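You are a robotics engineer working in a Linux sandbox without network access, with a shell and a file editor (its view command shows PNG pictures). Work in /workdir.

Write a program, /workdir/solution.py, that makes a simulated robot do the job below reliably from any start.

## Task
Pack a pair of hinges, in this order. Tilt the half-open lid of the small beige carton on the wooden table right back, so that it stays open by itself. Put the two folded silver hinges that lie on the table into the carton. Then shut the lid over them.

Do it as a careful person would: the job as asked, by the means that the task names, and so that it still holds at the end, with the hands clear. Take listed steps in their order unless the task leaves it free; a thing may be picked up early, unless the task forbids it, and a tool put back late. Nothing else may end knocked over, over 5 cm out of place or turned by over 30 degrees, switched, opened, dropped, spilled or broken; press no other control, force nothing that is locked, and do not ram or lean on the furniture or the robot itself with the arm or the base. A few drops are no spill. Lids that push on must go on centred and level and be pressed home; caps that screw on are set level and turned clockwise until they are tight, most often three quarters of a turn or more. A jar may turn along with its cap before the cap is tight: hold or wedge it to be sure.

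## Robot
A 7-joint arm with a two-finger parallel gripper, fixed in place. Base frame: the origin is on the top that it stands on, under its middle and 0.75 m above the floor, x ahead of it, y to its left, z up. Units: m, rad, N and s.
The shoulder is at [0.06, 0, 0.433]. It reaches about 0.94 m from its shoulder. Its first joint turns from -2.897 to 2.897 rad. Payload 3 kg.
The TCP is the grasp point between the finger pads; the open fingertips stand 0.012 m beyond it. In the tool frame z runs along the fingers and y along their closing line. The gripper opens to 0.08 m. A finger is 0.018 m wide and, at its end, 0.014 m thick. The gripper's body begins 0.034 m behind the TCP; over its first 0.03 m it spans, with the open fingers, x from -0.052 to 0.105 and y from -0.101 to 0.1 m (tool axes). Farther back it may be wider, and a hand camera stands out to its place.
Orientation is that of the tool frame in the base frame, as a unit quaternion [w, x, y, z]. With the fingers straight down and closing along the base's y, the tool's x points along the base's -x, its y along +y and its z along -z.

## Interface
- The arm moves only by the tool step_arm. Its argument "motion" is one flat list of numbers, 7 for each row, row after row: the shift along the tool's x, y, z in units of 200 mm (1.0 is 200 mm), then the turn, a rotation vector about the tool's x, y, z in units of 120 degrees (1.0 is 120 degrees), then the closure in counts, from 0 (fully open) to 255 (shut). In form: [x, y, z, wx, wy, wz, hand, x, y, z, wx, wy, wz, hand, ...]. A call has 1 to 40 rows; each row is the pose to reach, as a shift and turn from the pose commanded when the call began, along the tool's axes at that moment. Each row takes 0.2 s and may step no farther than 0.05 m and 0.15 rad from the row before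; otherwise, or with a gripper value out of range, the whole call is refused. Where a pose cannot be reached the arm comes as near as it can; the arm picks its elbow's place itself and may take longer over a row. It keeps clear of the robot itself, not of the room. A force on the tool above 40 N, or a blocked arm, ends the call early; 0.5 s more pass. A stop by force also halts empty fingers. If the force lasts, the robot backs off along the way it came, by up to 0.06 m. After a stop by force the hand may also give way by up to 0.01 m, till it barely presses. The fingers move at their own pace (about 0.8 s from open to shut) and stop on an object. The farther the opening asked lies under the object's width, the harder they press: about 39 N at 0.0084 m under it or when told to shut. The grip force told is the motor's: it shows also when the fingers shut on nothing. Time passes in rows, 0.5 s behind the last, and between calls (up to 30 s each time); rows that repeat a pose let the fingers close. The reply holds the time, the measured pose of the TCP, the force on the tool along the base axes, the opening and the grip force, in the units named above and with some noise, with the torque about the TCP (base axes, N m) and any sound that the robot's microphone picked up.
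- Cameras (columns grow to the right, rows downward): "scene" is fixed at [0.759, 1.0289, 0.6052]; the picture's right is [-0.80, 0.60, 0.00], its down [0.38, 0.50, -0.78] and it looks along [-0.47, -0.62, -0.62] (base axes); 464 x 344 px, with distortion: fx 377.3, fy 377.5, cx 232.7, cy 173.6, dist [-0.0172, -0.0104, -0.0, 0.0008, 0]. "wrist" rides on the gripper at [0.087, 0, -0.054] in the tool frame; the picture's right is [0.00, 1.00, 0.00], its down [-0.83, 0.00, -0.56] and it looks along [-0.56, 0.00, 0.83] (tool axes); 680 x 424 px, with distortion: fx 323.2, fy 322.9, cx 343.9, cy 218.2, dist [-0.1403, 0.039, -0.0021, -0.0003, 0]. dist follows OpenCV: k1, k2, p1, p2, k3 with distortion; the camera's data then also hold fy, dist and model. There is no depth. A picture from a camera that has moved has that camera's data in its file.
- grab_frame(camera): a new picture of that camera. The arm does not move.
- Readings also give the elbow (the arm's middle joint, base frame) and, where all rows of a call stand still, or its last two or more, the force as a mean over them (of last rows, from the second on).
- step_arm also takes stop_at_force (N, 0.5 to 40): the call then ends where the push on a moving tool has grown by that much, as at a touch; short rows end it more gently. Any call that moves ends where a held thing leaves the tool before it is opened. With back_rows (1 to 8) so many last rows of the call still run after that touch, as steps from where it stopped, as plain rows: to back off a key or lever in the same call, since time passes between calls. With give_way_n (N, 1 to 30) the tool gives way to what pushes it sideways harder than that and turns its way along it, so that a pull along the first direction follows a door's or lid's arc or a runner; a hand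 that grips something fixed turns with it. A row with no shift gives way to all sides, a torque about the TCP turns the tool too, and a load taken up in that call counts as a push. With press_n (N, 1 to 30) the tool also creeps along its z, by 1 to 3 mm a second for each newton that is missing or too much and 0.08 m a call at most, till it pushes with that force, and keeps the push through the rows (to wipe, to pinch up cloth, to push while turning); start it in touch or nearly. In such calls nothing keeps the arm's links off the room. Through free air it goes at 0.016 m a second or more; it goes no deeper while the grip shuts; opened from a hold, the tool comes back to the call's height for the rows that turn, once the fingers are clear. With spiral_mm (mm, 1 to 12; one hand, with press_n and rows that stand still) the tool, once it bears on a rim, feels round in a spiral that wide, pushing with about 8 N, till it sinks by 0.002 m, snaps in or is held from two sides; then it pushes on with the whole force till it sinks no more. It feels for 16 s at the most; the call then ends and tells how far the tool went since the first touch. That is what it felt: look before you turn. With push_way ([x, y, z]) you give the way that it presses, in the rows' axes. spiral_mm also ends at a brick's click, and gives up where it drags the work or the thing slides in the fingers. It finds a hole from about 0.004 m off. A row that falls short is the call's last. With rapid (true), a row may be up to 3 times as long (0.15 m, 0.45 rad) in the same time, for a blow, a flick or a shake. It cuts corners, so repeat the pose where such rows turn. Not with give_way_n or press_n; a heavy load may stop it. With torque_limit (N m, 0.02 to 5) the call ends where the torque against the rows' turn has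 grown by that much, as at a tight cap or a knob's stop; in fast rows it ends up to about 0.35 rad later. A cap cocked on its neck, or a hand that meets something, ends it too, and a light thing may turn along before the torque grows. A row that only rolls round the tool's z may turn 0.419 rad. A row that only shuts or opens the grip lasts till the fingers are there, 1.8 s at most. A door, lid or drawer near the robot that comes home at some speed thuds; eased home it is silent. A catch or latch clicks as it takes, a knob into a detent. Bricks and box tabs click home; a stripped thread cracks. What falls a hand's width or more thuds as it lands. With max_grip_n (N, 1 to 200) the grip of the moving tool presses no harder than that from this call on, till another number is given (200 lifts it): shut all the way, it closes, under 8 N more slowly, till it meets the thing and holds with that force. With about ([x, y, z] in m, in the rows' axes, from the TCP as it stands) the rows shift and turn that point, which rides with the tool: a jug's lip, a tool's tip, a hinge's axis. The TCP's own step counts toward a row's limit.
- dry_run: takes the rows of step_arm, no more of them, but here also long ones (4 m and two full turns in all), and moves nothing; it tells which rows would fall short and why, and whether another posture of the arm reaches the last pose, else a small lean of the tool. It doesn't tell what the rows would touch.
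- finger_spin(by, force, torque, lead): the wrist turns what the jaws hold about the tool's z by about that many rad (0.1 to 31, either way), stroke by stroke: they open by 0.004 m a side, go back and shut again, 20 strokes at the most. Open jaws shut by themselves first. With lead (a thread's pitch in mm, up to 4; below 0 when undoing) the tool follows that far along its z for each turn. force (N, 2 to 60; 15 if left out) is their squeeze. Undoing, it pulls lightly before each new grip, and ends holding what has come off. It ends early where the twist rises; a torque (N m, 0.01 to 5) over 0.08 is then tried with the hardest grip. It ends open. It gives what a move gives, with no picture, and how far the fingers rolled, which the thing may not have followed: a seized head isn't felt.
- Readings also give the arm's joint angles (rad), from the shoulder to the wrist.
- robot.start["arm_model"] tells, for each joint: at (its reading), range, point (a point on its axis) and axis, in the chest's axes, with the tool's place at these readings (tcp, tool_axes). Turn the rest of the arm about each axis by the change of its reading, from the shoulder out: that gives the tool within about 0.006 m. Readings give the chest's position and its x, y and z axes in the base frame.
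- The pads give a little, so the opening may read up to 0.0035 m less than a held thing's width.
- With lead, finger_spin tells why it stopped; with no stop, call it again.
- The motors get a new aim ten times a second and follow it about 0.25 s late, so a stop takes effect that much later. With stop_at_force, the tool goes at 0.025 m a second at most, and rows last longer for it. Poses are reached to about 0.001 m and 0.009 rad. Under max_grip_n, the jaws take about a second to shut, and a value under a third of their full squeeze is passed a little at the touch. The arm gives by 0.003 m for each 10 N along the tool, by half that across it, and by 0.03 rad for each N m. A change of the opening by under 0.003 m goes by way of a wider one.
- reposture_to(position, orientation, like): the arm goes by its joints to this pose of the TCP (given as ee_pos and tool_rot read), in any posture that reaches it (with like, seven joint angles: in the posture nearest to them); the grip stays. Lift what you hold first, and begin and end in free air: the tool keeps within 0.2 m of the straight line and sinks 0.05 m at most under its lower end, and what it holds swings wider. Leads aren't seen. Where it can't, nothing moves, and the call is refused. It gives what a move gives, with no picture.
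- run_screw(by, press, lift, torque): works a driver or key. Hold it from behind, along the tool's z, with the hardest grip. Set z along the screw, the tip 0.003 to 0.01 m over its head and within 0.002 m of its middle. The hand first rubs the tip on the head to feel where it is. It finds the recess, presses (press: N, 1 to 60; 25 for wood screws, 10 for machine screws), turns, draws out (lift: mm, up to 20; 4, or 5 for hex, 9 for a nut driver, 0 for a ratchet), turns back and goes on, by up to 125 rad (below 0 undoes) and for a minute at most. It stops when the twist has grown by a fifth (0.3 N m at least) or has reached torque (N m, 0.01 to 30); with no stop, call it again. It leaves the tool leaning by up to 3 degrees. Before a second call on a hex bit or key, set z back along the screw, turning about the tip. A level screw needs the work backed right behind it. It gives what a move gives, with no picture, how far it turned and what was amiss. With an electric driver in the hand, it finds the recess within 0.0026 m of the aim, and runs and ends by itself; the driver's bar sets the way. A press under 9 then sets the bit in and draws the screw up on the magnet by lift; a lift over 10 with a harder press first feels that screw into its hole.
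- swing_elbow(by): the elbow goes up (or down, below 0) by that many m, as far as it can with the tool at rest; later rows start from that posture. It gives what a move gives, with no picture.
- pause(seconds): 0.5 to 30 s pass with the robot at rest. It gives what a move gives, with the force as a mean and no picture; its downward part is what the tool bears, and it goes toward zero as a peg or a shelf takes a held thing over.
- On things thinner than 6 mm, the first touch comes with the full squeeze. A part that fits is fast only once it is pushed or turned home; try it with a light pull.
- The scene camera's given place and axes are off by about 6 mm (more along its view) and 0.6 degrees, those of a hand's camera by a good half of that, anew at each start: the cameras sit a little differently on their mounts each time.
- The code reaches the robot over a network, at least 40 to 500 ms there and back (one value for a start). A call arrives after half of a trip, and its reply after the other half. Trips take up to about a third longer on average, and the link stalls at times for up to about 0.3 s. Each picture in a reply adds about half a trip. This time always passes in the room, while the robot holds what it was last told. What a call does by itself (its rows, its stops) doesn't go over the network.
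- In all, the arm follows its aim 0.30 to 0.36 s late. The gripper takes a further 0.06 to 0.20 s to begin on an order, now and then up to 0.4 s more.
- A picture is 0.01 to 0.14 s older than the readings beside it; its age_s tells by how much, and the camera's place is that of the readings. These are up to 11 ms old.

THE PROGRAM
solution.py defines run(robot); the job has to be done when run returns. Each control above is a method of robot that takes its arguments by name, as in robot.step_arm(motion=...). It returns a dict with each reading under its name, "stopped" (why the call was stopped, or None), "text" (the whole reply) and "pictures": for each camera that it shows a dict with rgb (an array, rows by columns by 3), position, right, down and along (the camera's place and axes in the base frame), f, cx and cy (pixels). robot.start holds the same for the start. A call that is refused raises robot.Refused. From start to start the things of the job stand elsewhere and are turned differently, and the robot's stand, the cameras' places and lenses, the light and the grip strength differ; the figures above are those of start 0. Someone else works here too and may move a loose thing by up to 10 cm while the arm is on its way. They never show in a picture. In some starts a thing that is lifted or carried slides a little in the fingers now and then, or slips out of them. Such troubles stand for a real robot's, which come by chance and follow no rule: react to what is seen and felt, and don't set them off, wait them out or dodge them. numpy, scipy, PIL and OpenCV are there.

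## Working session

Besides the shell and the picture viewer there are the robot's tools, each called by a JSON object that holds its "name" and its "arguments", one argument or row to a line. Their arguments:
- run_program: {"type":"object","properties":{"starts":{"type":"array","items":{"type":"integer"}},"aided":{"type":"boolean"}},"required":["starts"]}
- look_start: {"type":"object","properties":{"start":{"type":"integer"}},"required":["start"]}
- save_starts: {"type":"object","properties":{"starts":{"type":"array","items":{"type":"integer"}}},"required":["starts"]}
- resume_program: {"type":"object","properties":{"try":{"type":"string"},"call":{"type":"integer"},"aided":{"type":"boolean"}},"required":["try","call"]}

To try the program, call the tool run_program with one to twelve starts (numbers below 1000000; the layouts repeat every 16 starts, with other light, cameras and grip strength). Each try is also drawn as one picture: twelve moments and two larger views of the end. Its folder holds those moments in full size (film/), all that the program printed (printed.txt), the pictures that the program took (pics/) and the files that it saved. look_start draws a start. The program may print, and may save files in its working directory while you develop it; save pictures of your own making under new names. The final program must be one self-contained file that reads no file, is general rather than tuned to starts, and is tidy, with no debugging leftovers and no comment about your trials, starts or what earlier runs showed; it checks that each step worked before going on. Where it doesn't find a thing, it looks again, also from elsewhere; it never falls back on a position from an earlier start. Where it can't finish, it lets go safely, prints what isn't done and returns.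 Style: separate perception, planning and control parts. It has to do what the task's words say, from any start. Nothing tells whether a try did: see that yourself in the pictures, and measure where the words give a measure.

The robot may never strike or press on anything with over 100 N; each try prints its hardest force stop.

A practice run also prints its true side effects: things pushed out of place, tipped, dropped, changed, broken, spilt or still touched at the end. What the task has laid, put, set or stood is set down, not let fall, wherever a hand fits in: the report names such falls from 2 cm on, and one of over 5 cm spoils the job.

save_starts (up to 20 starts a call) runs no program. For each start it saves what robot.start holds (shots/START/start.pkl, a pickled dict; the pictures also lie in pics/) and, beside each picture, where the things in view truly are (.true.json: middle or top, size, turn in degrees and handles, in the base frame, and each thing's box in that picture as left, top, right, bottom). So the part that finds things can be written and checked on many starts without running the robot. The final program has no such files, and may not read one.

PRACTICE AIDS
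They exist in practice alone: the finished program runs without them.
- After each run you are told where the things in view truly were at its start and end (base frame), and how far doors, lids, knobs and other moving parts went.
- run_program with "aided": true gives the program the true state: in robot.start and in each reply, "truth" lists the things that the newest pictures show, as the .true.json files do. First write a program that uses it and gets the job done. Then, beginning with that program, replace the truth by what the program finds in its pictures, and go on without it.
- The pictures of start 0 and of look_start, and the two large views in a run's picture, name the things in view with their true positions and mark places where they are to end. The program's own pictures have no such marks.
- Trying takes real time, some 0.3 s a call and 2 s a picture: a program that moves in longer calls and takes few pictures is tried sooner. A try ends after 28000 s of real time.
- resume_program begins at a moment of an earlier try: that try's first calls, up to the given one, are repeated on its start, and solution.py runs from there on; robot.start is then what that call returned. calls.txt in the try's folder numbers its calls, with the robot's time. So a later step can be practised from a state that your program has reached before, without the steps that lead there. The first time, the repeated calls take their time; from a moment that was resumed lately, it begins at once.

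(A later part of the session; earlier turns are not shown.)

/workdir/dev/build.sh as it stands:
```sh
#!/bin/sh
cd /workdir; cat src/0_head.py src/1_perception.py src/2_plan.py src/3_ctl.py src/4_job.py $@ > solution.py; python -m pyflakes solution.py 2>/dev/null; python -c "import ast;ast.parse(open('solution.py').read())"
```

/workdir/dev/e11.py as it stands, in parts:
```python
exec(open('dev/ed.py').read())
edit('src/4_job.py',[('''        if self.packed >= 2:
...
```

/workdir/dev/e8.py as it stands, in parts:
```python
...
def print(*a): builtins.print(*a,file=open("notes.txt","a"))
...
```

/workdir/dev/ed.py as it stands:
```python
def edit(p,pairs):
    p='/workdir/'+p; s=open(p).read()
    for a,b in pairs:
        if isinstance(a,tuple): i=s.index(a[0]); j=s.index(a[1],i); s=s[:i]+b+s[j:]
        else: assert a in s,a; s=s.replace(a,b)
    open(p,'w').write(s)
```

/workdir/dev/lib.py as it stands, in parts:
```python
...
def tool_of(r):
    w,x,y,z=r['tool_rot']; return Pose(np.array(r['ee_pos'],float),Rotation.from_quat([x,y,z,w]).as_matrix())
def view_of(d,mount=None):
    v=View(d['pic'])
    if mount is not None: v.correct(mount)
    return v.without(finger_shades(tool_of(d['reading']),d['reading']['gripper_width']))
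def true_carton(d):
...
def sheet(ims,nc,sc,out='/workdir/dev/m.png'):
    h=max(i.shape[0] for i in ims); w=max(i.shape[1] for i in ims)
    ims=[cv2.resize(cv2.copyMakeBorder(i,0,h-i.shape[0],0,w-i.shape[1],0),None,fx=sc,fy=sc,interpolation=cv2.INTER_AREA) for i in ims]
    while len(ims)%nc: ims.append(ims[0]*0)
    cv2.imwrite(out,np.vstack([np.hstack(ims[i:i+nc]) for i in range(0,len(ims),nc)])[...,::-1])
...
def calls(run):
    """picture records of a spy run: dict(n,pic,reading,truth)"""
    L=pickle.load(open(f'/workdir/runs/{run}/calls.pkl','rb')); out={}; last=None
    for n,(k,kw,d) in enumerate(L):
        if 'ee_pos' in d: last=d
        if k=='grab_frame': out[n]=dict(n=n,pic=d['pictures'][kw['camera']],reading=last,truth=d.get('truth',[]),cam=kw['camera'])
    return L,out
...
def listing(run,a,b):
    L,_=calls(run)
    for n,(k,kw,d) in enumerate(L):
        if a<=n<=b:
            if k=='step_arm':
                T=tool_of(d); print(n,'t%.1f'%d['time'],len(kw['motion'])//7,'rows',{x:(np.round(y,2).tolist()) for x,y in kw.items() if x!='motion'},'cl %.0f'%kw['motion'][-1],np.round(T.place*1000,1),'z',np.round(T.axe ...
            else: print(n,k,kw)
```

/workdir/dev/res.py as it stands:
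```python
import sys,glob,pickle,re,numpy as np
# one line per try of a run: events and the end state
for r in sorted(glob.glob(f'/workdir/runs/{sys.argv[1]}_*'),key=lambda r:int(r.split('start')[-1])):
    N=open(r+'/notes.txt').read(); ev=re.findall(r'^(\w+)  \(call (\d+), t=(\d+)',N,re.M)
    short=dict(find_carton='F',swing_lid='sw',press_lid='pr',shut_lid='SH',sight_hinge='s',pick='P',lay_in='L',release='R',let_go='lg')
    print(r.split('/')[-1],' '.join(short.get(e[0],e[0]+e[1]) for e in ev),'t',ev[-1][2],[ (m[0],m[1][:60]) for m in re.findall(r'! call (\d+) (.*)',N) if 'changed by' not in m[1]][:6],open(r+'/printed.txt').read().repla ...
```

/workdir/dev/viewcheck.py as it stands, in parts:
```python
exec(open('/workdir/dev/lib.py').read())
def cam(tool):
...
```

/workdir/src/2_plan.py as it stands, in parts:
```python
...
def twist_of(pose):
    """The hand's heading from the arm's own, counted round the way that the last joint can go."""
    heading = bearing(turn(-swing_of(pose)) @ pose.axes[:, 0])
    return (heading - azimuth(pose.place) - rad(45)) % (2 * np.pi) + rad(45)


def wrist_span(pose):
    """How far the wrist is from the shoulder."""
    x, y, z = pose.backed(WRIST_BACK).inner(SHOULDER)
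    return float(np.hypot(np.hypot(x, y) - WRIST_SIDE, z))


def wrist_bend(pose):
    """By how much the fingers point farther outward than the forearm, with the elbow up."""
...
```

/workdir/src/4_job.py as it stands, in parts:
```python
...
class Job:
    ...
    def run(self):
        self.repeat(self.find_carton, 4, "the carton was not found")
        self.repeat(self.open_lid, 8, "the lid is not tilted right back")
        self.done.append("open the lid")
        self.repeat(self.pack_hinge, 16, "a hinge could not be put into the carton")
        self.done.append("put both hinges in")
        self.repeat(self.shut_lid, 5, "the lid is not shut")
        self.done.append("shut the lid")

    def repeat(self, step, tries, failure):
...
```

```bash
cd /workdir; cat > dev/t.py <<'EOF'
exec(open('/workdir/dev/lib.py').read())
L,P=calls('040_start40121')
for a,b in ((25,29),(73,80),(95,99),(128,132),(177,184)): listing('040_start40121',a,b); print()
ims=[]
for n in sorted(P):
    if any(k-2<=n<=k+4 for k in (28,76,98,131,180)) and P[n]['reading']['gripper_width']<0.026:
        im=P[n]['pic']['rgb'][90:424,200:490].copy(); cv2.putText(im,str(n),(4,24),0,0.9,(0,255,0),2); ims.append(im)
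sheet(ims,5,1,out='/workdir/dev/m1.png')
EOF
python dev/t.py
```

```text
25 t179.9 4 rows {'stop_at_force': 6} cl 140 [564.5 607.2  14.2] z [ 0.25  0.05 -0.97] F [0.3, -1.0, 1.0] w 0.0355 0.1 
26 t181.3 3 rows {} cl 140 [564.5 607.1  14.2] z [ 0.25  0.05 -0.97] F [0.3, -0.3, 0.4] w 0.0356 0.1 
27 t183.8 6 rows {'max_grip_n': 14} cl 255 [564.6 607.1  14.3] z [ 0.25  0.05 -0.97] F [-0.7, -0.1, 0.6] w 0.021 12.3 
28 grab_frame {'camera': 'wrist'}
29 t187.5 12 rows {} cl 255 [499.8 521.5  42.9] z [ 0.01  0.01 -1.  ] F [-0.6, -0.5, 0.9] w 0.0 0.0 stopped in row 12: the held thing left t

73 t287.0 2 rows {} cl 140 [537.9 586.4  20. ] z [ 0.   -0.01 -1.  ] F [0.4, -0.6, -0.7] w 0.036 0.0 
74 t288.5 4 rows {'stop_at_force': 6} cl 140 [538.2 585.8  12.6] z [-0.  0. -1.] F [-0.4, 0.2, 0.4] w 0.036 0.0 
75 t291.3 6 rows {'max_grip_n': 14} cl 255 [538.2 585.9  12.6] z [-0.  0. -1.] F [0.3, -0.5, 0.1] w 0.021 13.1 
76 grab_frame {'camera': 'wrist'}
77 t294.1 7 rows {} cl 255 [538.6 558.2  25.3] z [ 0.  0. -1.] F [0.3, 0.3, -0.6] w 0.021 12.5 
78 grab_frame {'camera': 'wrist'}
79 t297.6 7 rows {} cl 255 [579.7 519.3  51.3] z [ 0. -0. -1.] F [-0.9, -0.5, -0.4] w 0.021 13.1 
80 t299.9 8 rows {'stop_at_force': 4} cl 255 [565.6 506.4  51.4] z [ 0.42  0.41 -0.81] F [-0.3, -0.3, 0.2] w 0.021 12.8 

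95 t329.4 3 rows {} cl 140 [246.7 294.2  13.1] z [-0.07  0.05 -1.  ] F [-0.3, 0.9, -0.7] w 0.0362 0.2 
96 t330.8 3 rows {} cl 140 [246.7 294.2  13.1] z [-0.07  0.05 -1.  ] F [-1.1, 0.3, 0.4] w 0.0362 0.1 
97 t333.6 6 rows {'max_grip_n': 14} cl 255 [246.7 294.5  13.5] z [-0.07  0.05 -1.  ] F [0.0, -0.1, 0.3] w 0.0209 12.8 
98 grab_frame {'camera': 'wrist'}
99 t338.0 23 rows {} cl 255 [457.4 499.4  31.2] z [-0.01  0.   -1.  ] F [-1.0, 1.0, 0.0] w 0.0 8.0 stopped in row 18: the held thing left t

128 t396.8 3 rows {} cl 140 [397.9 456.   21. ] z [ 0.07  0.05 -1.  ] F [-0.5, -0.5, 0.0] w 0.0362 0.0 
129 t398.3 4 rows {'stop_at_force': 6} cl 140 [399.2 455.6  13.2] z [ 0.06  0.05 -1.  ] F [-0.7, 0.1, -1.0] w 0.0362 0.1 
130 t400.9 6 rows {'max_grip_n': 14} cl 255 [399.2 455.7  13.3] z [ 0.06  0.05 -1.  ] F [0.1, -0.6, -0.3] w 0.021 12.8 
131 grab_frame {'camera': 'wrist'}
132 t404.1 10 rows {} cl 255 [498.7 518.1  29.5] z [-0.01 -0.   -1.  ] F [0.0, 0.5, -0.5] w 0.0001 9.2 stopped in row 10: the held thing left t

177 t507.9 3 rows {} cl 140 [494.9 533.3  21.6] z [ 0.06  0.06 -1.  ] F [0.4, 0.5, 0.4] w 0.0362 0.1 
178 t509.5 4 rows {'stop_at_force': 6} cl 140 [494.6 533.3  13.1] z [ 0.07  0.06 -1.  ] F [-0.6, 0.6, -0.9] w 0.0362 0.1 
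179 t512.2 6 rows {'max_grip_n': 14} cl 255 [494.6 533.3  13.1] z [ 0.07  0.06 -1.  ] F [-0.6, -0.2, 0.1] w 0.0209 12.6 
180 grab_frame {'camera': 'wrist'}
181 t514.3 5 rows {} cl 255 [499.  519.9  30.6] z [ 0.    0.01 -1.  ] F [1.2, -0.2, -0.4] w 0.0209 12.7 
182 grab_frame {'camera': 'wrist'}
183 t517.6 7 rows {} cl 255 [541.5 480.2  55.6] z [-0. -0. -1.] F [0.2, -0.5, -0.8] w 0.0209 12.2 
184 t519.8 6 rows {'stop_at_force': 4} cl 255 [547.4 489.4  49.5] z [-0.24 -0.25 -0.94] F [0.3, -0.2, -0.3] w 0.0209 12.8 
```

View /workdir/dev/m1.png

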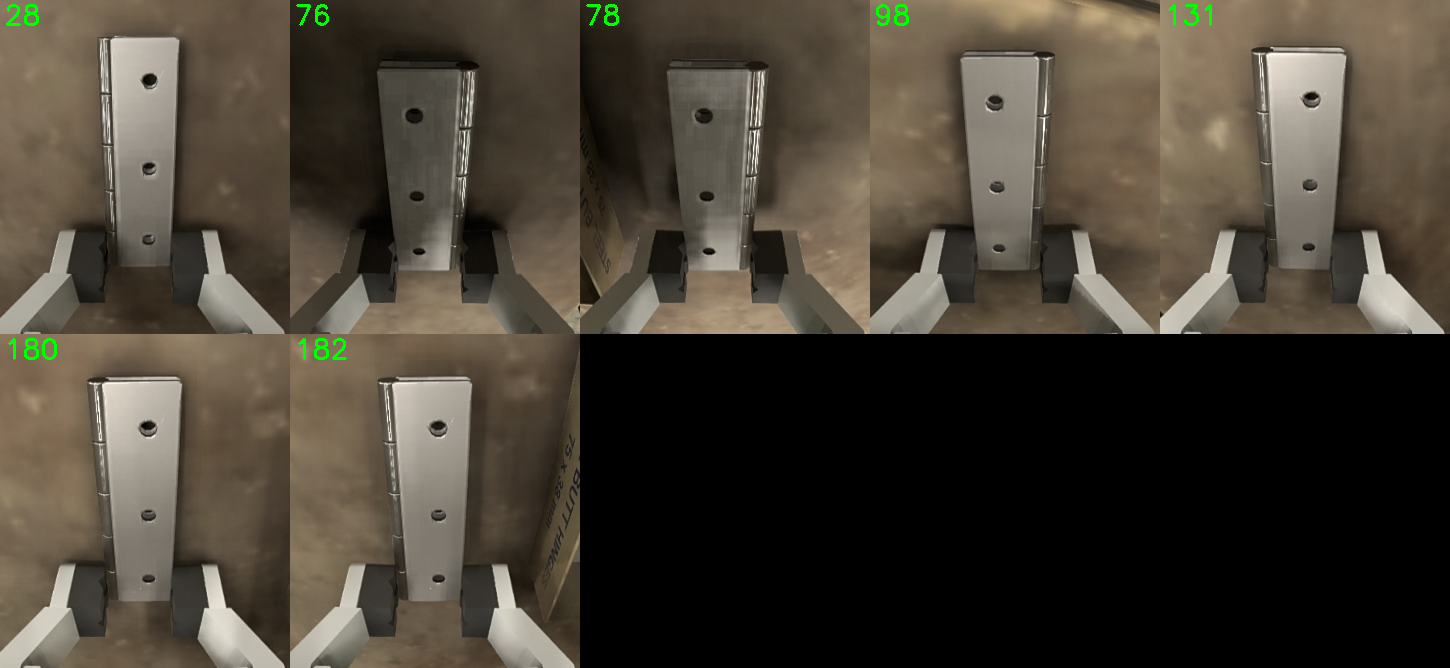

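```bash
cd /workdir; python - <<'EOF'
exec(open('dev/ed.py').read())
edit('src/4_job.py',[('self.repeat(self.pack_hinge, 16,','self.repeat(self.pack_hinge, 24,')])
EOF
dev/build.sh dev/spy.py
```

```text
(no output)
```

{"name": "run_program", "arguments": {
  "starts": [50000,50001,50002,50003,50004,50005,50006,50007,50008,50009,50025,50041]
}}

```text
start 50000: the program ran to its end; ended at 233 s after 94 calls; force stops 0; side effects: none; picture: runs/041_start50000/film.png
truly, at the start (base frame, m): carton lid middle [0.431, 0.347, 0.045], turned to 65.0 degrees (shut 0.0, open 150.0); butt hinge middle [0.605, 0.628, 0.003], turned -41.0 degrees; hinge carton top [0.424, 0.354, 0.001], turned -135.0 degrees; butt hinge middle [0.376, 0.435, 0.003], turned -101.0 degrees; hinge leaf middle [0.377, 0.437, 0.005], turned to 180.0 degrees (shut 180.0, open 0.0); hinge carton middle [0.424, 0.354, 0.014], turned -135.0 degrees
truly, at the end (base frame, m): carton lid middle [0.421, 0.358, 0.027], turned to -0.0 degrees (shut 0.0, open 150.0); hinge carton top [0.423, 0.356, 0.001], turned -135.0 degrees; hinge carton middle [0.423, 0.356, 0.014], turned -135.0 degrees; twin electrodes middle [0.561, 0.005, 0.135], slid to -0.0 (shut 0.0, open 0.031); welding shuttle middle [0.507, 0.002, 0.028], slid to 0.0 (shut 0.0, open 0.105)
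truly, parts that move: carton lid turns from 0 (shut) to 150 (open) degrees: 65 at the start, -0 to 149.8 on the way, -0 at the end; hinge leaf turns from 180 (shut) to 0 (open) degrees: 180 at the start, 176.6 to 180 on the way, 176.6 at the end; hinge leaf turns from 180 (shut) to 0 (open) degrees: 180 at the start, 180 to 180 on the way, 180 at the end; hinge leaf turns from 180 (shut) to 0 (open) degrees: 180 at the start, 180 to 180 on the way, 180 at the end; twin electrodes slides from 0 (shut) to 31 (open) mm: -0 at the start, -0 to -0 on the way, -0 at the end; welding shuttle slides from 0 (shut) to 105 (open) mm: 0 at the start, 0 to 0 on the way, 0 at the end; hinge leaf turns from 180 (shut) to 0 (open) degrees: 180 at the start, 180 to 180 on the way, 180 at the end; hinge leaf turns from 180 (shut) to 0 (open) degrees: 180 at the start, 180 to 180 on the way, 180 at the end
Both hinges are in the carton and its lid is shut.

start 50001: the program ran to its end; ended at 245 s after 118 calls; force stops 0; side effects: none; picture: runs/041_start50001/film.png
truly, at the start (base frame, m): carton lid middle [0.395, 0.312, 0.045], turned to 65.0 degrees (shut 0.0, open 150.0); butt hinge middle [0.561, 0.489, 0.003], turned 66.0 degrees; hinge carton top [0.389, 0.318, 0.001], turned -135.0 degrees; butt hinge middle [0.27, 0.301, 0.003], turned 125.0 degrees; hinge carton middle [0.389, 0.318, 0.014], turned -135.0 degrees; hinge leaf middle [0.271, 0.299, 0.005], turned to 180.0 degrees (shut 180.0, open 0.0); hinge leaf middle [0.56, 0.487, 0.005], turned to 180.0 degrees (shut 180.0, open 0.0); twin electrodes middle [0.525, -0.03, 0.135], slid to -0.0 (shut 0.0, open 0.031); welding shuttle middle [0.472, -0.033, 0.028], slid to 0.0 (shut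 0.0, open 0.105)
truly, at the end (base frame, m): carton lid middle [0.382, 0.325, 0.027], turned to -0.0 degrees (shut 0.0, open 150.0); hinge carton top [0.384, 0.324, 0.001], turned -135.0 degrees; hinge carton middle [0.384, 0.324, 0.014], turned -135.0 degrees; twin electrodes middle [0.525, -0.03, 0.135], slid to -0.0 (shut 0.0, open 0.031); welding shuttle middle [0.472, -0.033, 0.028], slid to 0.0 (shut 0.0, open 0.105)
truly, parts that move: carton lid turns from 0 (shut) to 150 (open) degrees: 65 at the start, -0 to 150 on the way, -0 at the end; hinge leaf turns from 180 (shut) to 0 (open) degrees: 180 at the start, 180 to 180 on the way, 180 at the end; hinge leaf turns from 180 (shut) to 0 (open) degrees: 180 at the start, 180 to 180 on the way, 180 at the end; twin electrodes slides from 0 (shut) to 31 (open) mm: -0 at the start, -0 to -0 on the way, -0 at the end; welding shuttle slides from 0 (shut) to 105 (open) mm: 0 at the start, 0 to 0 on the way, 0 at the end; hinge leaf turns from 180 (shut) to 0 (open) degrees: 179.9 at the start, 179.9 to 179.9 on the way, 179.9 at the end; hinge leaf turns from 180 (shut) to 0 (open) degrees: 180 at the start, 180 to 180 on the way, 180 at the end; hinge leaf turns from 180 (shut) to 0 (open) degrees: 180 at the start, 180 to 180 on the way, 180 at the end
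Trying again: stopped in row 23: the held thing left the tool; the commanded pose is now the measured one
Both hinges are in the carton and its lid is shut.

start 50002: the program ran to its end; ended at 195 s after 89 calls; force stops 0; side effects: none; picture: runs/041_start50002/film.png
truly, at the start (base frame, m): carton lid middle [0.501, 0.418, 0.045], turned to 65.0 degrees (shut 0.0, open 150.0); butt hinge middle [0.545, 0.572, 0.003], turned 128.0 degrees; hinge carton top [0.495, 0.424, 0.001], turned -135.0 degrees; butt hinge middle [0.262, 0.278, 0.003], turned 22.0 degrees; twin electrodes middle [0.631, 0.076, 0.135], slid to -0.0 (shut 0.0, open 0.031); bench welder main switch middle [0.549, -0.078, 0.106], turned to 0.0 degrees (shut 0.0, open 90.0); bench welder weld button middle [0.545, -0.177, 0.211], slid to -0.0 (shut 0.0, open 0.005); bench welder heat dial middle [0.501, -0.126, 0.106], turned to 0.0 degrees (shut -50.0, open 50.0); welding shuttle middle [0.578, 0.073, 0.028], slid to 0.0 (shut 0.0, open 0.105); bench welder counter reset button middle [0.455, -0.176, 0.107], slid to -0.0 (shut 0.0, open 0.003); steel flap blank middle [0.389, -0.071, 0.001], turned -114.0 degrees; steel flap blank middle [0.296, -0.117, 0.001], turned -148.0 degrees; hinge leaf middle [0.26, 0.277, 0.005], turned to 180.0 degrees (shut 180.0, open 0.0)
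truly, at the end (base frame, m): carton lid middle [0.491, 0.431, 0.027], turned to -0.0 degrees (shut 0.0, open 150.0); hinge carton top [0.492, 0.43, 0.001], turned -135.0 degrees; hinge carton middle [0.492, 0.43, 0.014], turned -135.0 degrees; twin electrodes middle [0.631, 0.076, 0.135], slid to -0.0 (shut 0.0, open 0.031); welding shuttle middle [0.578, 0.073, 0.028], slid to 0.0 (shut 0.0, open 0.105)
truly, parts that move: carton lid turns from 0 (shut) to 150 (open) degrees: 65 at the start, -0 to 150 on the way, -0 at the end; twin electrodes slides from 0 (shut) to 31 (open) mm: -0 at the start, -0 to -0 on the way, -0 at the end; bench welder main switch turns from 0 (shut) to 90 (open) degrees: 0 at the start, 0 to 0 on the way, 0 at the end; bench welder weld button slides from 0 (shut) to 5 (open) mm: -0 at the start, -0 to -0 on the way, -0 at the end; bench welder heat dial turns from -50 (shut) to 50 (open) degrees: 0 at the start, 0 to 0 on the way, 0 at the end; welding shuttle slides from 0 (shut) to 105 (open) mm: 0 at the start, 0 to 0 on the way, 0 at the end; bench welder counter reset button slides from 0 (shut) to 3 (open) mm: -0 at the start, -0 to -0 on the way, -0 at the end; hinge leaf turns from 180 (shut) to 0 (open) degrees: 180 at the start, 180 to 180 on the way, 180 at the end
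Both hinges are in the carton and its lid is shut.

start 50003: the program ran to its end; ended at 221 s after 94 calls; force stops 0; side effects: none; picture: runs/041_start50003/film.png
truly, at the start (base frame, m): carton lid middle [0.431, 0.347, 0.045], turned to 65.0 degrees (shut 0.0, open 150.0); butt hinge middle [0.609, 0.51, 0.003], turned -57.0 degrees; hinge carton top [0.424, 0.354, 0.001], turned -135.0 degrees; butt hinge middle [0.353, 0.452, 0.003], turned 149.0 degrees; hinge leaf middle [0.354, 0.451, 0.005], turned to 180.0 degrees (shut 180.0, open 0.0); hinge carton middle [0.424, 0.354, 0.014], turned -135.0 degrees; hinge leaf middle [0.608, 0.511, 0.005], turned to 180.0 degrees (shut 180.0, open 0.0)
truly, at the end (base frame, m): carton lid middle [0.419, 0.361, 0.027], turned to -0.0 degrees (shut 0.0, open 150.0); hinge carton top [0.42, 0.359, 0.001], turned -136.0 degrees; hinge carton middle [0.42, 0.359, 0.014], turned -136.0 degrees; welding shuttle middle [0.507, 0.002, 0.028], slid to 0.0 (shut 0.0, open 0.105)
truly, parts that move: carton lid turns from 0 (shut) to 150 (open) degrees: 65 at the start, -0 to 150 on the way, -0 at the end; hinge leaf turns from 180 (shut) to 0 (open) degrees: 180 at the start, 180 to 180 on the way, 180 at the end; hinge leaf turns from 180 (shut) to 0 (open) degrees: 180 at the start, 180 to 180 on the way, 180 at the end; twin electrodes slides from 0 (shut) to 31 (open) mm: -0 at the start, -0 to -0 on the way, -0 at the end; welding shuttle slides from 0 (shut) to 105 (open) mm: 0 at the start, 0 to 0 on the way, 0 at the end; hinge leaf turns from 180 (shut) to 0 (open) degrees: 180 at the start, 180 to 180 on the way, 180 at the end; hinge leaf turns from 180 (shut) to 0 (open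) degrees: 180 at the start, 180 to 180 on the way, 180 at the end; hinge leaf turns from 180 (shut) to 0 (open) degrees: 179.9 at the start, 179.9 to 179.9 on the way, 179.9 at the end
Both hinges are in the carton and its lid is shut.

start 50004: the program ran to its end; ended at 238 s after 100 calls; force stops 0; side effects: none; picture: runs/041_start50004/film.png
truly, at the start (base frame, m): carton lid middle [0.431, 0.347, 0.045], turned to 65.0 degrees (shut 0.0, open 150.0); butt hinge middle [0.506, 0.396, 0.003], turned -115.0 degrees; hinge carton top [0.424, 0.354, 0.001], turned -135.0 degrees; butt hinge middle [0.28, 0.111, 0.003], turned 45.0 degrees; twin electrodes middle [0.561, 0.005, 0.135], slid to -0.0 (shut 0.0, open 0.031); welding shuttle middle [0.507, 0.002, 0.028], slid to 0.0 (shut 0.0, open 0.105); bench welder main switch middle [0.479, -0.149, 0.106], turned to 0.0 degrees (shut 0.0, open 90.0); hinge leaf middle [0.279, 0.11, 0.005], turned to 180.0 degrees (shut 180.0, open 0.0); hinge carton middle [0.424, 0.354, 0.014], turned -135.0 degrees; bench welder weld button middle [0.474, -0.247, 0.211], slid to -0.0 (shut 0.0, open 0.005); bench welder heat dial middle [0.43, -0.197, 0.106], turned to 0.0 degrees (shut -50.0, open 50.0); hinge leaf middle [0.507, 0.397, 0.005], turned to 180.0 degrees (shut 180.0, open 0.0)
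truly, at the end (base frame, m): carton lid middle [0.419, 0.359, 0.027], turned to -0.0 degrees (shut 0.0, open 150.0); hinge carton top [0.421, 0.357, 0.001], turned -135.0 degrees; hinge carton middle [0.421, 0.357, 0.014], turned -135.0 degrees; welding shuttle middle [0.507, 0.002, 0.028], slid to 0.0 (shut 0.0, open 0.105)
truly, parts that move: carton lid turns from 0 (shut) to 150 (open) degrees: 65 at the start, -0 to 150 on the way, -0 at the end; twin electrodes slides from 0 (shut) to 31 (open) mm: -0 at the start, -0 to -0 on the way, -0 at the end; welding shuttle slides from 0 (shut) to 105 (open) mm: 0 at the start, 0 to 0 on the way, 0 at the end; bench welder main switch turns from 0 (shut) to 90 (open) degrees: 0 at the start, 0 to 0 on the way, 0 at the end; hinge leaf turns from 180 (shut) to 0 (open) degrees: 180 at the start, 180 to 180 on the way, 180 at the end; bench welder weld button slides from 0 (shut) to 5 (open) mm: -0 at the start, -0 to -0 on the way, -0 at the end; bench welder heat dial turns from -50 (shut) to 50 (open) degrees: 0 at the start, 0 to 0 on the way, 0 at the end; hinge leaf turns from 180 (shut) to 0 (open) degrees: 180 at the start, 180 to 180 on the way, 180 at the end
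Trying again: stopped in row 6: the arm was blocked (arm near the robot's body); the commanded pose is now the measured one
Trying again: stopped in row 6: the arm was blocked (arm near the robot's body); the commanded pose is now the measured one
Both hinges are in the carton and its lid is shut.

start 50005: the program ran to its end; ended at 227 s after 100 calls; force stops 0; side effects: none; picture: runs/041_start50005/film.png
truly, at the start (base frame, m): carton lid middle [0.431, 0.347, 0.045], turned to 65.0 degrees (shut 0.0, open 150.0); butt hinge middle [0.475, 0.491, 0.003], turned -125.0 degrees; hinge carton top [0.424, 0.354, 0.001], turned -135.0 degrees; butt hinge middle [0.488, 0.308, 0.003], turned -36.0 degrees; twin electrodes middle [0.561, 0.005, 0.135], slid to -0.0 (shut 0.0, open 0.031); bench welder main switch middle [0.479, -0.149, 0.106], turned to 0.0 degrees (shut 0.0, open 90.0); bench welder weld button middle [0.474, -0.247, 0.211], slid to -0.0 (shut 0.0, open 0.005); bench welder heat dial middle [0.43, -0.197, 0.106], turned to 0.0 degrees (shut -50.0, open 50.0); welding shuttle middle [0.507, 0.002, 0.028], slid to 0.0 (shut 0.0, open 0.105); bench welder counter reset button middle [0.384, -0.247, 0.107], slid to -0.0 (shut 0.0, open 0.003); steel flap blank middle [0.318, -0.141, 0.001], turned -114.0 degrees; steel flap blank middle [0.225, -0.188, 0.001], turned -148.0 degrees
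truly, at the end (base frame, m): carton lid middle [0.42, 0.358, 0.027], turned to -0.0 degrees (shut 0.0, open 150.0); hinge carton top [0.421, 0.356, 0.001], turned -135.0 degrees; hinge carton middle [0.421, 0.356, 0.014], turned -135.0 degrees; twin electrodes middle [0.561, 0.005, 0.135], slid to -0.0 (shut 0.0, open 0.031); welding shuttle middle [0.507, 0.002, 0.028], slid to 0.0 (shut 0.0, open 0.105)
truly, parts that move: carton lid turns from 0 (shut) to 150 (open) degrees: 65 at the start, -0 to 150 on the way, -0 at the end; twin electrodes slides from 0 (shut) to 31 (open) mm: -0 at the start, -0 to -0 on the way, -0 at the end; bench welder main switch turns from 0 (shut) to 90 (open) degrees: 0 at the start, 0 to 0 on the way, 0 at the end; bench welder weld button slides from 0 (shut) to 5 (open) mm: -0 at the start, -0 to -0 on the way, -0 at the end; bench welder heat dial turns from -50 (shut) to 50 (open) degrees: 0 at the start, 0 to 0 on the way, 0 at the end; welding shuttle slides from 0 (shut) to 105 (open) mm: 0 at the start, 0 to 0 on the way, 0 at the end; bench welder counter reset button slides from 0 (shut) to 3 (open) mm: -0 at the start, -0 to -0 on the way, -0 at the end; hinge leaf turns from 180 (shut) to 0 (open) degrees: 180 at the start, 180 to 180 on the way, 180 at the end
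Both hinges are in the carton and its lid is shut.

start 50006: the program ran to its end; ended at 253 s after 115 calls; force stops 0; side effects: none; picture: runs/041_start50006/film.png
truly, at the start (base frame, m): carton lid middle [0.395, 0.312, 0.045], turned to 65.0 degrees (shut 0.0, open 150.0); butt hinge middle [0.542, 0.662, 0.003], turned 131.0 degrees; hinge carton top [0.389, 0.318, 0.001], turned -135.0 degrees; butt hinge middle [0.336, 0.259, 0.003], turned 52.0 degrees; hinge carton middle [0.389, 0.318, 0.014], turned -135.0 degrees; hinge leaf middle [0.335, 0.258, 0.005], turned to 180.0 degrees (shut 180.0, open 0.0)
truly, at the end (base frame, m): carton lid middle [0.384, 0.321, 0.027], turned to -0.0 degrees (shut 0.0, open 150.0); hinge carton top [0.385, 0.319, 0.001], turned -136.0 degrees; hinge carton middle [0.385, 0.319, 0.014], turned -136.0 degrees; welding shuttle middle [0.472, -0.033, 0.028], slid to 0.0 (shut 0.0, open 0.105)
truly, parts that move: carton lid turns from 0 (shut) to 150 (open) degrees: 65 at the start, -0 to 150 on the way, -0 at the end; hinge leaf turns from 180 (shut) to 0 (open) degrees: 180 at the start, 180 to 180 on the way, 180 at the end; hinge leaf turns from 180 (shut) to 0 (open) degrees: 180 at the start, 180 to 180 on the way, 180 at the end; hinge leaf turns from 180 (shut) to 0 (open) degrees: 180 at the start, 180 to 180 on the way, 180 at the end; twin electrodes slides from 0 (shut) to 31 (open) mm: -0 at the start, -0 to -0 on the way, -0 at the end; welding shuttle slides from 0 (shut) to 105 (open) mm: 0 at the start, 0 to 0 on the way, 0 at the end; hinge leaf turns from 180 (shut) to 0 (open) degrees: 179.8 at the start, 179.8 to 179.8 on the way, 179.8 at the end; hinge leaf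 turns from 180 (shut) to 0 (open) degrees: 179.5 at the start, 179.5 to 179.5 on the way, 179.5 at the end
Both hinges are in the carton and its lid is shut.

start 50007: the program ran to its end; ended at 211 s after 87 calls; force stops 0; side effects: none; picture: runs/041_start50007/film.png
truly, at the start (base frame, m): carton lid middle [0.431, 0.347, 0.045], turned to 65.0 degrees (shut 0.0, open 150.0); butt hinge middle [0.364, 0.392, 0.003], turned 32.0 degrees; hinge carton top [0.424, 0.354, 0.001], turned -135.0 degrees; butt hinge middle [0.191, 0.277, 0.003], turned 35.0 degrees; twin electrodes middle [0.561, 0.005, 0.135], slid to -0.0 (shut 0.0, open 0.031); bench welder main switch middle [0.479, -0.149, 0.106], turned to 0.0 degrees (shut 0.0, open 90.0); welding shuttle middle [0.507, 0.002, 0.028], slid to 0.0 (shut 0.0, open 0.105); bench welder heat dial middle [0.43, -0.197, 0.106], turned to 0.0 degrees (shut -50.0, open 50.0); bench welder weld button middle [0.474, -0.247, 0.211], slid to -0.0 (shut 0.0, open 0.005); bench welder counter reset button middle [0.384, -0.247, 0.107], slid to -0.0 (shut 0.0, open 0.003); steel flap blank middle [0.318, -0.141, 0.001], turned -114.0 degrees; steel flap blank middle [0.225, -0.188, 0.001], turned -148.0 degrees; hinge carton middle [0.424, 0.354, 0.014], turned -135.0 degrees; hinge leaf middle [0.19, 0.276, 0.005], turned to 180.0 degrees (shut 180.0, open 0.0)
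truly, at the end (base frame, m): carton lid middle [0.419, 0.358, 0.027], turned to -0.0 degrees (shut 0.0, open 150.0); hinge carton top [0.42, 0.356, 0.001], turned -135.0 degrees; hinge carton middle [0.42, 0.356, 0.014], turned -135.0 degrees; twin electrodes middle [0.561, 0.005, 0.135], slid to -0.0 (shut 0.0, open 0.031); welding shuttle middle [0.507, 0.002, 0.028], slid to 0.0 (shut 0.0, open 0.105)
truly, parts that move: carton lid turns from 0 (shut) to 150 (open) degrees: 65 at the start, -0 to 150 on the way, -0 at the end; twin electrodes slides from 0 (shut) to 31 (open) mm: -0 at the start, -0 to -0 on the way, -0 at the end; bench welder main switch turns from 0 (shut) to 90 (open) degrees: 0 at the start, 0 to 0 on the way, 0 at the end; welding shuttle slides from 0 (shut) to 105 (open) mm: 0 at the start, 0 to 0 on the way, 0 at the end; bench welder heat dial turns from -50 (shut) to 50 (open) degrees: 0 at the start, 0 to 0 on the way, 0 at the end; bench welder weld button slides from 0 (shut) to 5 (open) mm: -0 at the start, -0 to -0 on the way, -0 at the end; bench welder counter reset button slides from 0 (shut) to 3 (open) mm: -0 at the start, -0 to -0 on the way, -0 at the end; hinge leaf turns from 180 (shut) to 0 (open) degrees: 180 at the start, 180 to 180 on the way, 180 at the end
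Both hinges are in the carton and its lid is shut.

start 50008: the program ran to its end; ended at 200 s after 95 calls; force stops 0; side effects: none; picture: runs/041_start50008/film.png
truly, at the start (base frame, m): carton lid middle [0.466, 0.383, 0.045], turned to 65.0 degrees (shut 0.0, open 150.0); butt hinge middle [0.588, 0.647, 0.003], turned 132.0 degrees; hinge carton top [0.46, 0.389, 0.001], turned -135.0 degrees; butt hinge middle [0.293, 0.221, 0.003], turned 99.0 degrees; hinge leaf middle [0.293, 0.219, 0.005], turned to 180.0 degrees (shut 180.0, open 0.0); hinge carton middle [0.46, 0.389, 0.014], turned -135.0 degrees
truly, at the end (base frame, m): carton lid middle [0.456, 0.393, 0.027], turned to -0.0 degrees (shut 0.0, open 150.0); hinge carton top [0.458, 0.392, 0.001], turned -135.0 degrees; hinge carton middle [0.458, 0.392, 0.014], turned -135.0 degrees; twin electrodes middle [0.596, 0.04, 0.135], slid to -0.0 (shut 0.0, open 0.031); welding shuttle middle [0.543, 0.037, 0.028], slid to 0.0 (shut 0.0, open 0.105)
truly, parts that move: carton lid turns from 0 (shut) to 150 (open) degrees: 65 at the start, -0 to 150 on the way, -0 at the end; hinge leaf turns from 180 (shut) to 0 (open) degrees: 180 at the start, 180 to 180 on the way, 180 at the end; hinge leaf turns from 180 (shut) to 0 (open) degrees: 180 at the start, 180 to 180 on the way, 180 at the end; hinge leaf turns from 180 (shut) to 0 (open) degrees: 180 at the start, 180 to 180 on the way, 180 at the end; twin electrodes slides from 0 (shut) to 31 (open) mm: -0 at the start, -0 to -0 on the way, -0 at the end; welding shuttle slides from 0 (shut) to 105 (open) mm: 0 at the start, 0 to 0 on the way, 0 at the end; hinge leaf turns from 180 (shut) to 0 (open) degrees: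 179.8 at the start, 179.8 to 179.8 on the way, 179.8 at the end; hinge leaf turns from 180 (shut) to 0 (open) degrees: 179.8 at the start, 179.8 to 179.8 on the way, 179.8 at the end
Both hinges are in the carton and its lid is shut.

start 50009: the program ran to its end; ended at 249 s after 111 calls; force stops 0; side effects: none; picture: runs/041_start50009/film.png
truly, at the start (base frame, m): carton lid middle [0.572, 0.489, 0.045], turned to 65.0 degrees (shut 0.0, open 150.0); butt hinge middle [0.65, 0.57, 0.003], turned 72.0 degrees; hinge carton top [0.566, 0.495, 0.001], turned -135.0 degrees; butt hinge middle [0.224, 0.311, 0.003], turned 56.0 degrees; bench welder main switch middle [0.62, -0.007, 0.106], turned to 0.0 degrees (shut 0.0, open 90.0); bench welder heat dial middle [0.572, -0.056, 0.106], turned to 0.0 degrees (shut -50.0, open 50.0); bench welder weld button middle [0.615, -0.106, 0.211], slid to -0.0 (shut 0.0, open 0.005); twin electrodes middle [0.702, 0.147, 0.135], slid to -0.0 (shut 0.0, open 0.031); bench welder counter reset button middle [0.525, -0.105, 0.107], slid to -0.0 (shut 0.0, open 0.003); welding shuttle middle [0.649, 0.143, 0.028], slid to 0.0 (shut 0.0, open 0.105); steel flap blank middle [0.46, 0.0, 0.001], turned -114.0 degrees; steel flap blank middle [0.366, -0.047, 0.001], turned -148.0 degrees; steel flap blank middle [0.305, -0.136, 0.001], turned -97.0 degrees; kitchen scale middle [0.396, -0.254, 0.009], turned -135.0 degrees
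truly, at the end (base frame, m): carton lid middle [0.544, 0.485, 0.027], turned to -0.0 degrees (shut 0.0, open 150.0); hinge carton top [0.546, 0.483, 0.001], turned -135.0 degrees; hinge carton middle [0.546, 0.483, 0.014], turned -135.0 degrees; twin electrodes middle [0.702, 0.147, 0.135], slid to -0.0 (shut 0.0, open 0.031); welding shuttle middle [0.649, 0.143, 0.028], slid to 0.0 (shut 0.0, open 0.105)
truly, parts that move: carton lid turns from 0 (shut) to 150 (open) degrees: 65 at the start, -0 to 150 on the way, -0 at the end; bench welder main switch turns from 0 (shut) to 90 (open) degrees: 0 at the start, 0 to 0 on the way, 0 at the end; bench welder heat dial turns from -50 (shut) to 50 (open) degrees: 0 at the start, 0 to 0 on the way, 0 at the end; bench welder weld button slides from 0 (shut) to 5 (open) mm: -0 at the start, -0 to -0 on the way, -0 at the end; twin electrodes slides from 0 (shut) to 31 (open) mm: -0 at the start, -0 to -0 on the way, -0 at the end; bench welder counter reset button slides from 0 (shut) to 3 (open) mm: -0 at the start, -0 to -0 on the way, -0 at the end; welding shuttle slides from 0 (shut) to 105 (open) mm: 0 at the start, 0 to 0 on the way, 0 at the end; hinge leaf turns from 180 (shut) to 0 (open) degrees: 180 at the start, 180 to 180 on the way, 180 at the end
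Both hinges are in the carton and its lid is shut.

start 50025: the program ran to its end; ended at 234 s after 102 calls; force stops 0; side effects: none; picture: runs/041_start50025/film.png
truly, at the start (base frame, m): carton lid middle [0.572, 0.489, 0.045], turned to 65.0 degrees (shut 0.0, open 150.0); butt hinge middle [0.65, 0.57, 0.003], turned 72.0 degrees; hinge carton top [0.566, 0.495, 0.001], turned -135.0 degrees; butt hinge middle [0.224, 0.311, 0.003], turned 56.0 degrees; twin electrodes middle [0.702, 0.147, 0.135], slid to -0.0 (shut 0.0, open 0.031); welding shuttle middle [0.649, 0.143, 0.028], slid to 0.0 (shut 0.0, open 0.105); hinge carton middle [0.566, 0.495, 0.014], turned -135.0 degrees; bench welder main switch middle [0.62, -0.007, 0.106], turned to 0.0 degrees (shut 0.0, open 90.0); hinge leaf middle [0.223, 0.309, 0.005], turned to 180.0 degrees (shut 180.0, open 0.0); bench welder heat dial middle [0.572, -0.056, 0.106], turned to 0.0 degrees (shut -50.0, open 50.0); steel flap blank middle [0.46, 0.0, 0.001], turned -114.0 degrees; bench welder weld button middle [0.615, -0.106, 0.211], slid to -0.0 (shut 0.0, open 0.005); hinge leaf middle [0.649, 0.568, 0.005], turned to 180.0 degrees (shut 180.0, open 0.0); bench welder counter reset button middle [0.525, -0.105, 0.107], slid to -0.0 (shut 0.0, open 0.003)
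truly, at the end (base frame, m): carton lid middle [0.56, 0.503, 0.027], turned to -0.0 degrees (shut 0.0, open 150.0); hinge carton top [0.561, 0.501, 0.001], turned -134.0 degrees; hinge carton middle [0.561, 0.501, 0.014], turned -134.0 degrees; twin electrodes middle [0.702, 0.147, 0.135], slid to -0.0 (shut 0.0, open 0.031); welding shuttle middle [0.649, 0.143, 0.028], slid to 0.0 (shut 0.0, open 0.105)
truly, parts that move: carton lid turns from 0 (shut) to 150 (open) degrees: 65 at the start, -0 to 150 on the way, -0 at the end; twin electrodes slides from 0 (shut) to 31 (open) mm: -0 at the start, -0 to -0 on the way, -0 at the end; welding shuttle slides from 0 (shut) to 105 (open) mm: 0 at the start, 0 to 0 on the way, 0 at the end; bench welder main switch turns from 0 (shut) to 90 (open) degrees: 0 at the start, 0 to 0 on the way, 0 at the end; hinge leaf turns from 180 (shut) to 0 (open) degrees: 180 at the start, 180 to 180 on the way, 180 at the end; bench welder heat dial turns from -50 (shut) to 50 (open) degrees: 0 at the start, 0 to 0 on the way, 0 at the end; bench welder weld button slides from 0 (shut) to 5 (open) mm: -0 at the start, -0 to -0 on the way, -0 at the end; hinge leaf turns from 180 (shut) to 0 (open) degrees: 180 at the start, 180 to 180 on the way, 180 at the end
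Both hinges are in the carton and its lid is shut.

start 50041: the program ran to its end; ended at 280 s after 113 calls; force stops 0; side effects: none; picture: runs/041_start50041/film.png
truly, at the start (base frame, m): carton lid middle [0.572, 0.489, 0.045], turned to 65.0 degrees (shut 0.0, open 150.0); butt hinge middle [0.65, 0.57, 0.003], turned 72.0 degrees; hinge carton top [0.566, 0.495, 0.001], turned -135.0 degrees; butt hinge middle [0.224, 0.311, 0.003], turned 56.0 degrees; hinge leaf middle [0.223, 0.309, 0.005], turned to 180.0 degrees (shut 180.0, open 0.0)
truly, at the end (base frame, m): carton lid middle [0.543, 0.485, 0.027], turned to -0.0 degrees (shut 0.0, open 150.0); hinge carton top [0.545, 0.484, 0.001], turned -135.0 degrees; hinge carton middle [0.545, 0.484, 0.014], turned -135.0 degrees; twin electrodes middle [0.702, 0.147, 0.135], slid to -0.0 (shut 0.0, open 0.031); welding shuttle middle [0.649, 0.143, 0.028], slid to 0.0 (shut 0.0, open 0.105)
truly, parts that move: carton lid turns from 0 (shut) to 150 (open) degrees: 65 at the start, -0 to 150 on the way, -0 at the end; hinge leaf turns from 180 (shut) to 0 (open) degrees: 180 at the start, 180 to 180 on the way, 180 at the end; twin electrodes slides from 0 (shut) to 31 (open) mm: -0 at the start, -0 to -0 on the way, -0 at the end; hinge leaf turns from 180 (shut) to 0 (open) degrees: 180 at the start, 180 to 180 on the way, 180 at the end; hinge leaf turns from 180 (shut) to 0 (open) degrees: 180 at the start, 180 to 180 on the way, 180 at the end; welding shuttle slides from 0 (shut) to 105 (open) mm: 0 at the start, 0 to 0 on the way, 0 at the end; hinge leaf turns from 180 (shut) to 0 (open) degrees: 180 at the start, 180 to 180 on the way, 180 at the end; hinge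 leaf turns from 180 (shut) to 0 (open) degrees: 180 at the start, 180 to 180 on the way, 180 at the end
Both hinges are in the carton and its lid is shut.
```

```bash
cd /workdir; python dev/res.py 041 | cut -c1-330; grep -v -E "carton_in|touch_down|skim" runs/041_start50004/notes.txt | cut -c1-170 | sed -n 8,40p; cat > dev/t.py <<'EOF'
exec(open('/workdir/dev/lib.py').read())
L,P=calls('041_start50004')
for n,(k,kw,d) in enumerate(L):
    if d.get('stopped') and 'blocked' in d['stopped']:
        listing('041_start50004',n-2,n+3); print(d['text']); T=tool_of(d); print('span',wrist_span(T),'bend',np.degrees(wrist_bend(T)),'twist',np.degrees(twist_of(T)))
EOF
python dev/t.py
```

```text
041_start50000 F sw pr s P L R s P L R SH SH lg t 227 [] OK 
041_start50001 F sw pr s P L lg s P L R find_hinges76 s P L R SH SH lg t 240 [('48', 'stopped in row 23: the held thing left the tool; the command'), ('52', 'reposture_to [1.082, 0.236, -0.054, 2.44, -0.147, 0.89, -0.1')] Trying again: stopped in row 23: the held thing left the tool; the commanded pose is now the measured one OK
041_start50002 F sw pr s P L R s P L R SH SH lg t 189 [] OK 
041_start50003 F sw pr s P L R s P L R SH SH lg t 213 [] OK 
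041_start50004 F sw pr s P lg s P lg s P L R s P L R SH SH lg t 232 [('36', "stopped in row 6: the arm was blocked (arm near the robot's "), ('41', "stopped in row 6: the arm was blocked (arm near the robot's "), ('65', 'reposture_to [1.093, 0.508, -0.304, 2.11, -0.595, 0.496, -1.')] Trying again: stopped in row 6: the arm was b
041_start50005 F sw pr s P L R s drag57 s P L R SH SH lg t 223 [] OK 
041_start50006 F sw pr s P L R s drag62 s P L R SH SH lg t 248 [] OK 
041_start50007 F sw pr s P L R s P L R SH SH lg t 205 [('55', 'reposture_to [1.262, 0.009, 0.019, 2.796, -0.546, 0.7, -0.42')] OK 
041_start50008 F sw pr s P L R s P L R SH SH lg t 194 [] OK 
041_start50009 F sw pr s P L R s drag55 make_room57 s drag68 s P L R SH SH lg t 244 [] OK 
041_start50025 F sw pr s P L R s drag57 s P L R SH SH lg t 228 [] OK 
041_start50041 F sw pr s P L R s drag57 make_room59 s drag70 s P L R SH SH lg t 274 [] OK 
pick  (call 35, t=92)
      ! call 36 stopped in row 6: the arm was blocked (arm near the robot's body); the [-0.5, 0.1, -0.7]
let_go  (call 36, t=94)
sight_hinge  (call 38, t=98)
pick  (call 40, t=101)
      ! call 41 stopped in row 6: the arm was blocked (arm near the robot's body); the [-0.2, 0.6, 0.5]
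let_go  (call 41, t=103)
sight_hinge  (call 43, t=107)
pick  (call 45, t=109)
lay_in  (call 53, t=127)
    follow [P(0.0269,0.0003,0.0138 p6) 0.76]
    follow [P(0.0218,0.0006,0.0189 p-11) 0.556]
release  (call 58, t=140)
    steel_on [0.00138 0]
sight_hinge  (call 62, t=148)
pick  (call 64, t=153)
      ! call 65 reposture_to [1.093, 0.508, -0.304, 2.11, -0.595, 0.496, -1.333] []
lay_in  (call 76, t=178)
    follow [P(0.0253,0.0013,0.0240 p18) 0.784]
    follow [P(0.0255,0.0013,0.0238 p15) 0.761]
release  (call 81, t=191)
    steel_on [0.00149 0]
shut_lid  (call 85, t=198)
      ! call 94 stopped in row 3: the force on the tool changed by as much as was aske [-0.2, -0.7, 0.8]
shut_lid  (call 94, t=225)
let_go  (call 98, t=232)
34 t91.5 23 rows {} cl 140 [315.2 143.4 185.6] z [ 0.08 -0.4  -0.91] F [0.8, -0.2, -0.8] w 0.0363 0.0 
35 grab_frame {'camera': 'wrist'}
36 t94.4 23 rows {} cl 140 [312.3 137.5 176. ] z [ 0.07 -0.36 -0.93] F [-0.5, 0.1, -0.7] w 0.0363 0.0 stopped in row 6: the arm was blocked (a
37 t96.3 4 rows {'max_grip_n': 200} cl 101 [312.3 137.7 176.1] z [ 0.07 -0.36 -0.93] F [0.3, 0.4, -0.8] w 0.048 0.1 
38 t97.8 3 rows {'max_grip_n': 200} cl 101 [312.6 137.7 196.4] z [ 0.07 -0.36 -0.93] F [0.0, -0.1, 0.2] w 0.048 0.0 
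39 t100.6 7 rows {} cl 140 [315.5 140.5 185.3] z [ 0.09 -0.4  -0.91] F [-0.4, 0.2, 0.0] w 0.0362 0.0 
time: 94.4
ee_pos: [0.3123, 0.1375, 0.176]
tool_rot: [0.143, 0.849, -0.494, 0.123]
contact_force: [-0.5, 0.1, -0.7]
torque: [-0.03, 0.0, -0.02]
gripper_width: 0.0363
gripper_force: 0.0
joint angles: [-0.421, -0.026, 0.993, 2.915, -0.731, 0.504, -0.826]
elbow: [0.1221, 0.0473, 0.7489]
joints allow a turn about the tool's z of: [1.92, -2.793]
chest position: [-0.0, -0.0001, 0.4331]
chest axes: [[1.0, -0.0001, 0.0], [0.0001, 1.0, 0.0], [0.0, 0.0, 1.0]]
stops so far: 1
stopped in row 6: the arm was blocked (arm near the robot's body); the commanded pose is now the measured one
span 0.23804650573104 bend -28.173593069547117 twist 271.0233160759041
39 t100.6 7 rows {} cl 140 [315.5 140.5 185.3] z [ 0.09 -0.4  -0.91] F [-0.4, 0.2, 0.0] w 0.0362 0.0 
40 grab_frame {'camera': 'wrist'}
41 t103.4 23 rows {} cl 140 [313.3 134.7 175. ] z [ 0.07 -0.36 -0.93] F [-0.2, 0.6, 0.5] w 0.0362 0.0 stopped in row 6: the arm was blocked (a
42 t105.3 4 rows {'max_grip_n': 200} cl 101 [313.3 134.9 175.1] z [ 0.07 -0.37 -0.93] F [1.0, -0.3, 0.1] w 0.0482 0.1 
43 t106.8 3 rows {'max_grip_n': 200} cl 101 [313.2 134.9 195.5] z [ 0.07 -0.37 -0.93] F [0.0, 0.4, 0.2] w 0.0482 0.1 
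44 t109.3 7 rows {} cl 140 [315.8 140.6 185.1] z [ 0.08 -0.41 -0.91] F [0.2, 0.0, 0.2] w 0.036 0.0 
time: 103.4
ee_pos: [0.3133, 0.1347, 0.175]
tool_rot: [0.143, 0.852, -0.488, 0.124]
contact_force: [-0.2, 0.6, 0.5]
torque: [0.01, 0.02, 0.0]
gripper_width: 0.0362
gripper_force: 0.0
joint angles: [-0.389, -0.019, 0.948, 2.915, -0.764, 0.504, -0.82]
elbow: [0.1245, 0.0469, 0.7504]
joints allow a turn about the tool's z of: [0.698, -2.793]
chest position: [-0.0, -0.0001, 0.4331]
chest axes: [[1.0, 0.0, 0.0], [0.0, 1.0, 0.0], [0.0, 0.0, 1.0]]
stops so far: 2
stopped in row 6: the arm was blocked (arm near the robot's body); the commanded pose is now the measured one
span 0.2366202043699841 bend -27.791438962476636 twist 272.391255664346
```

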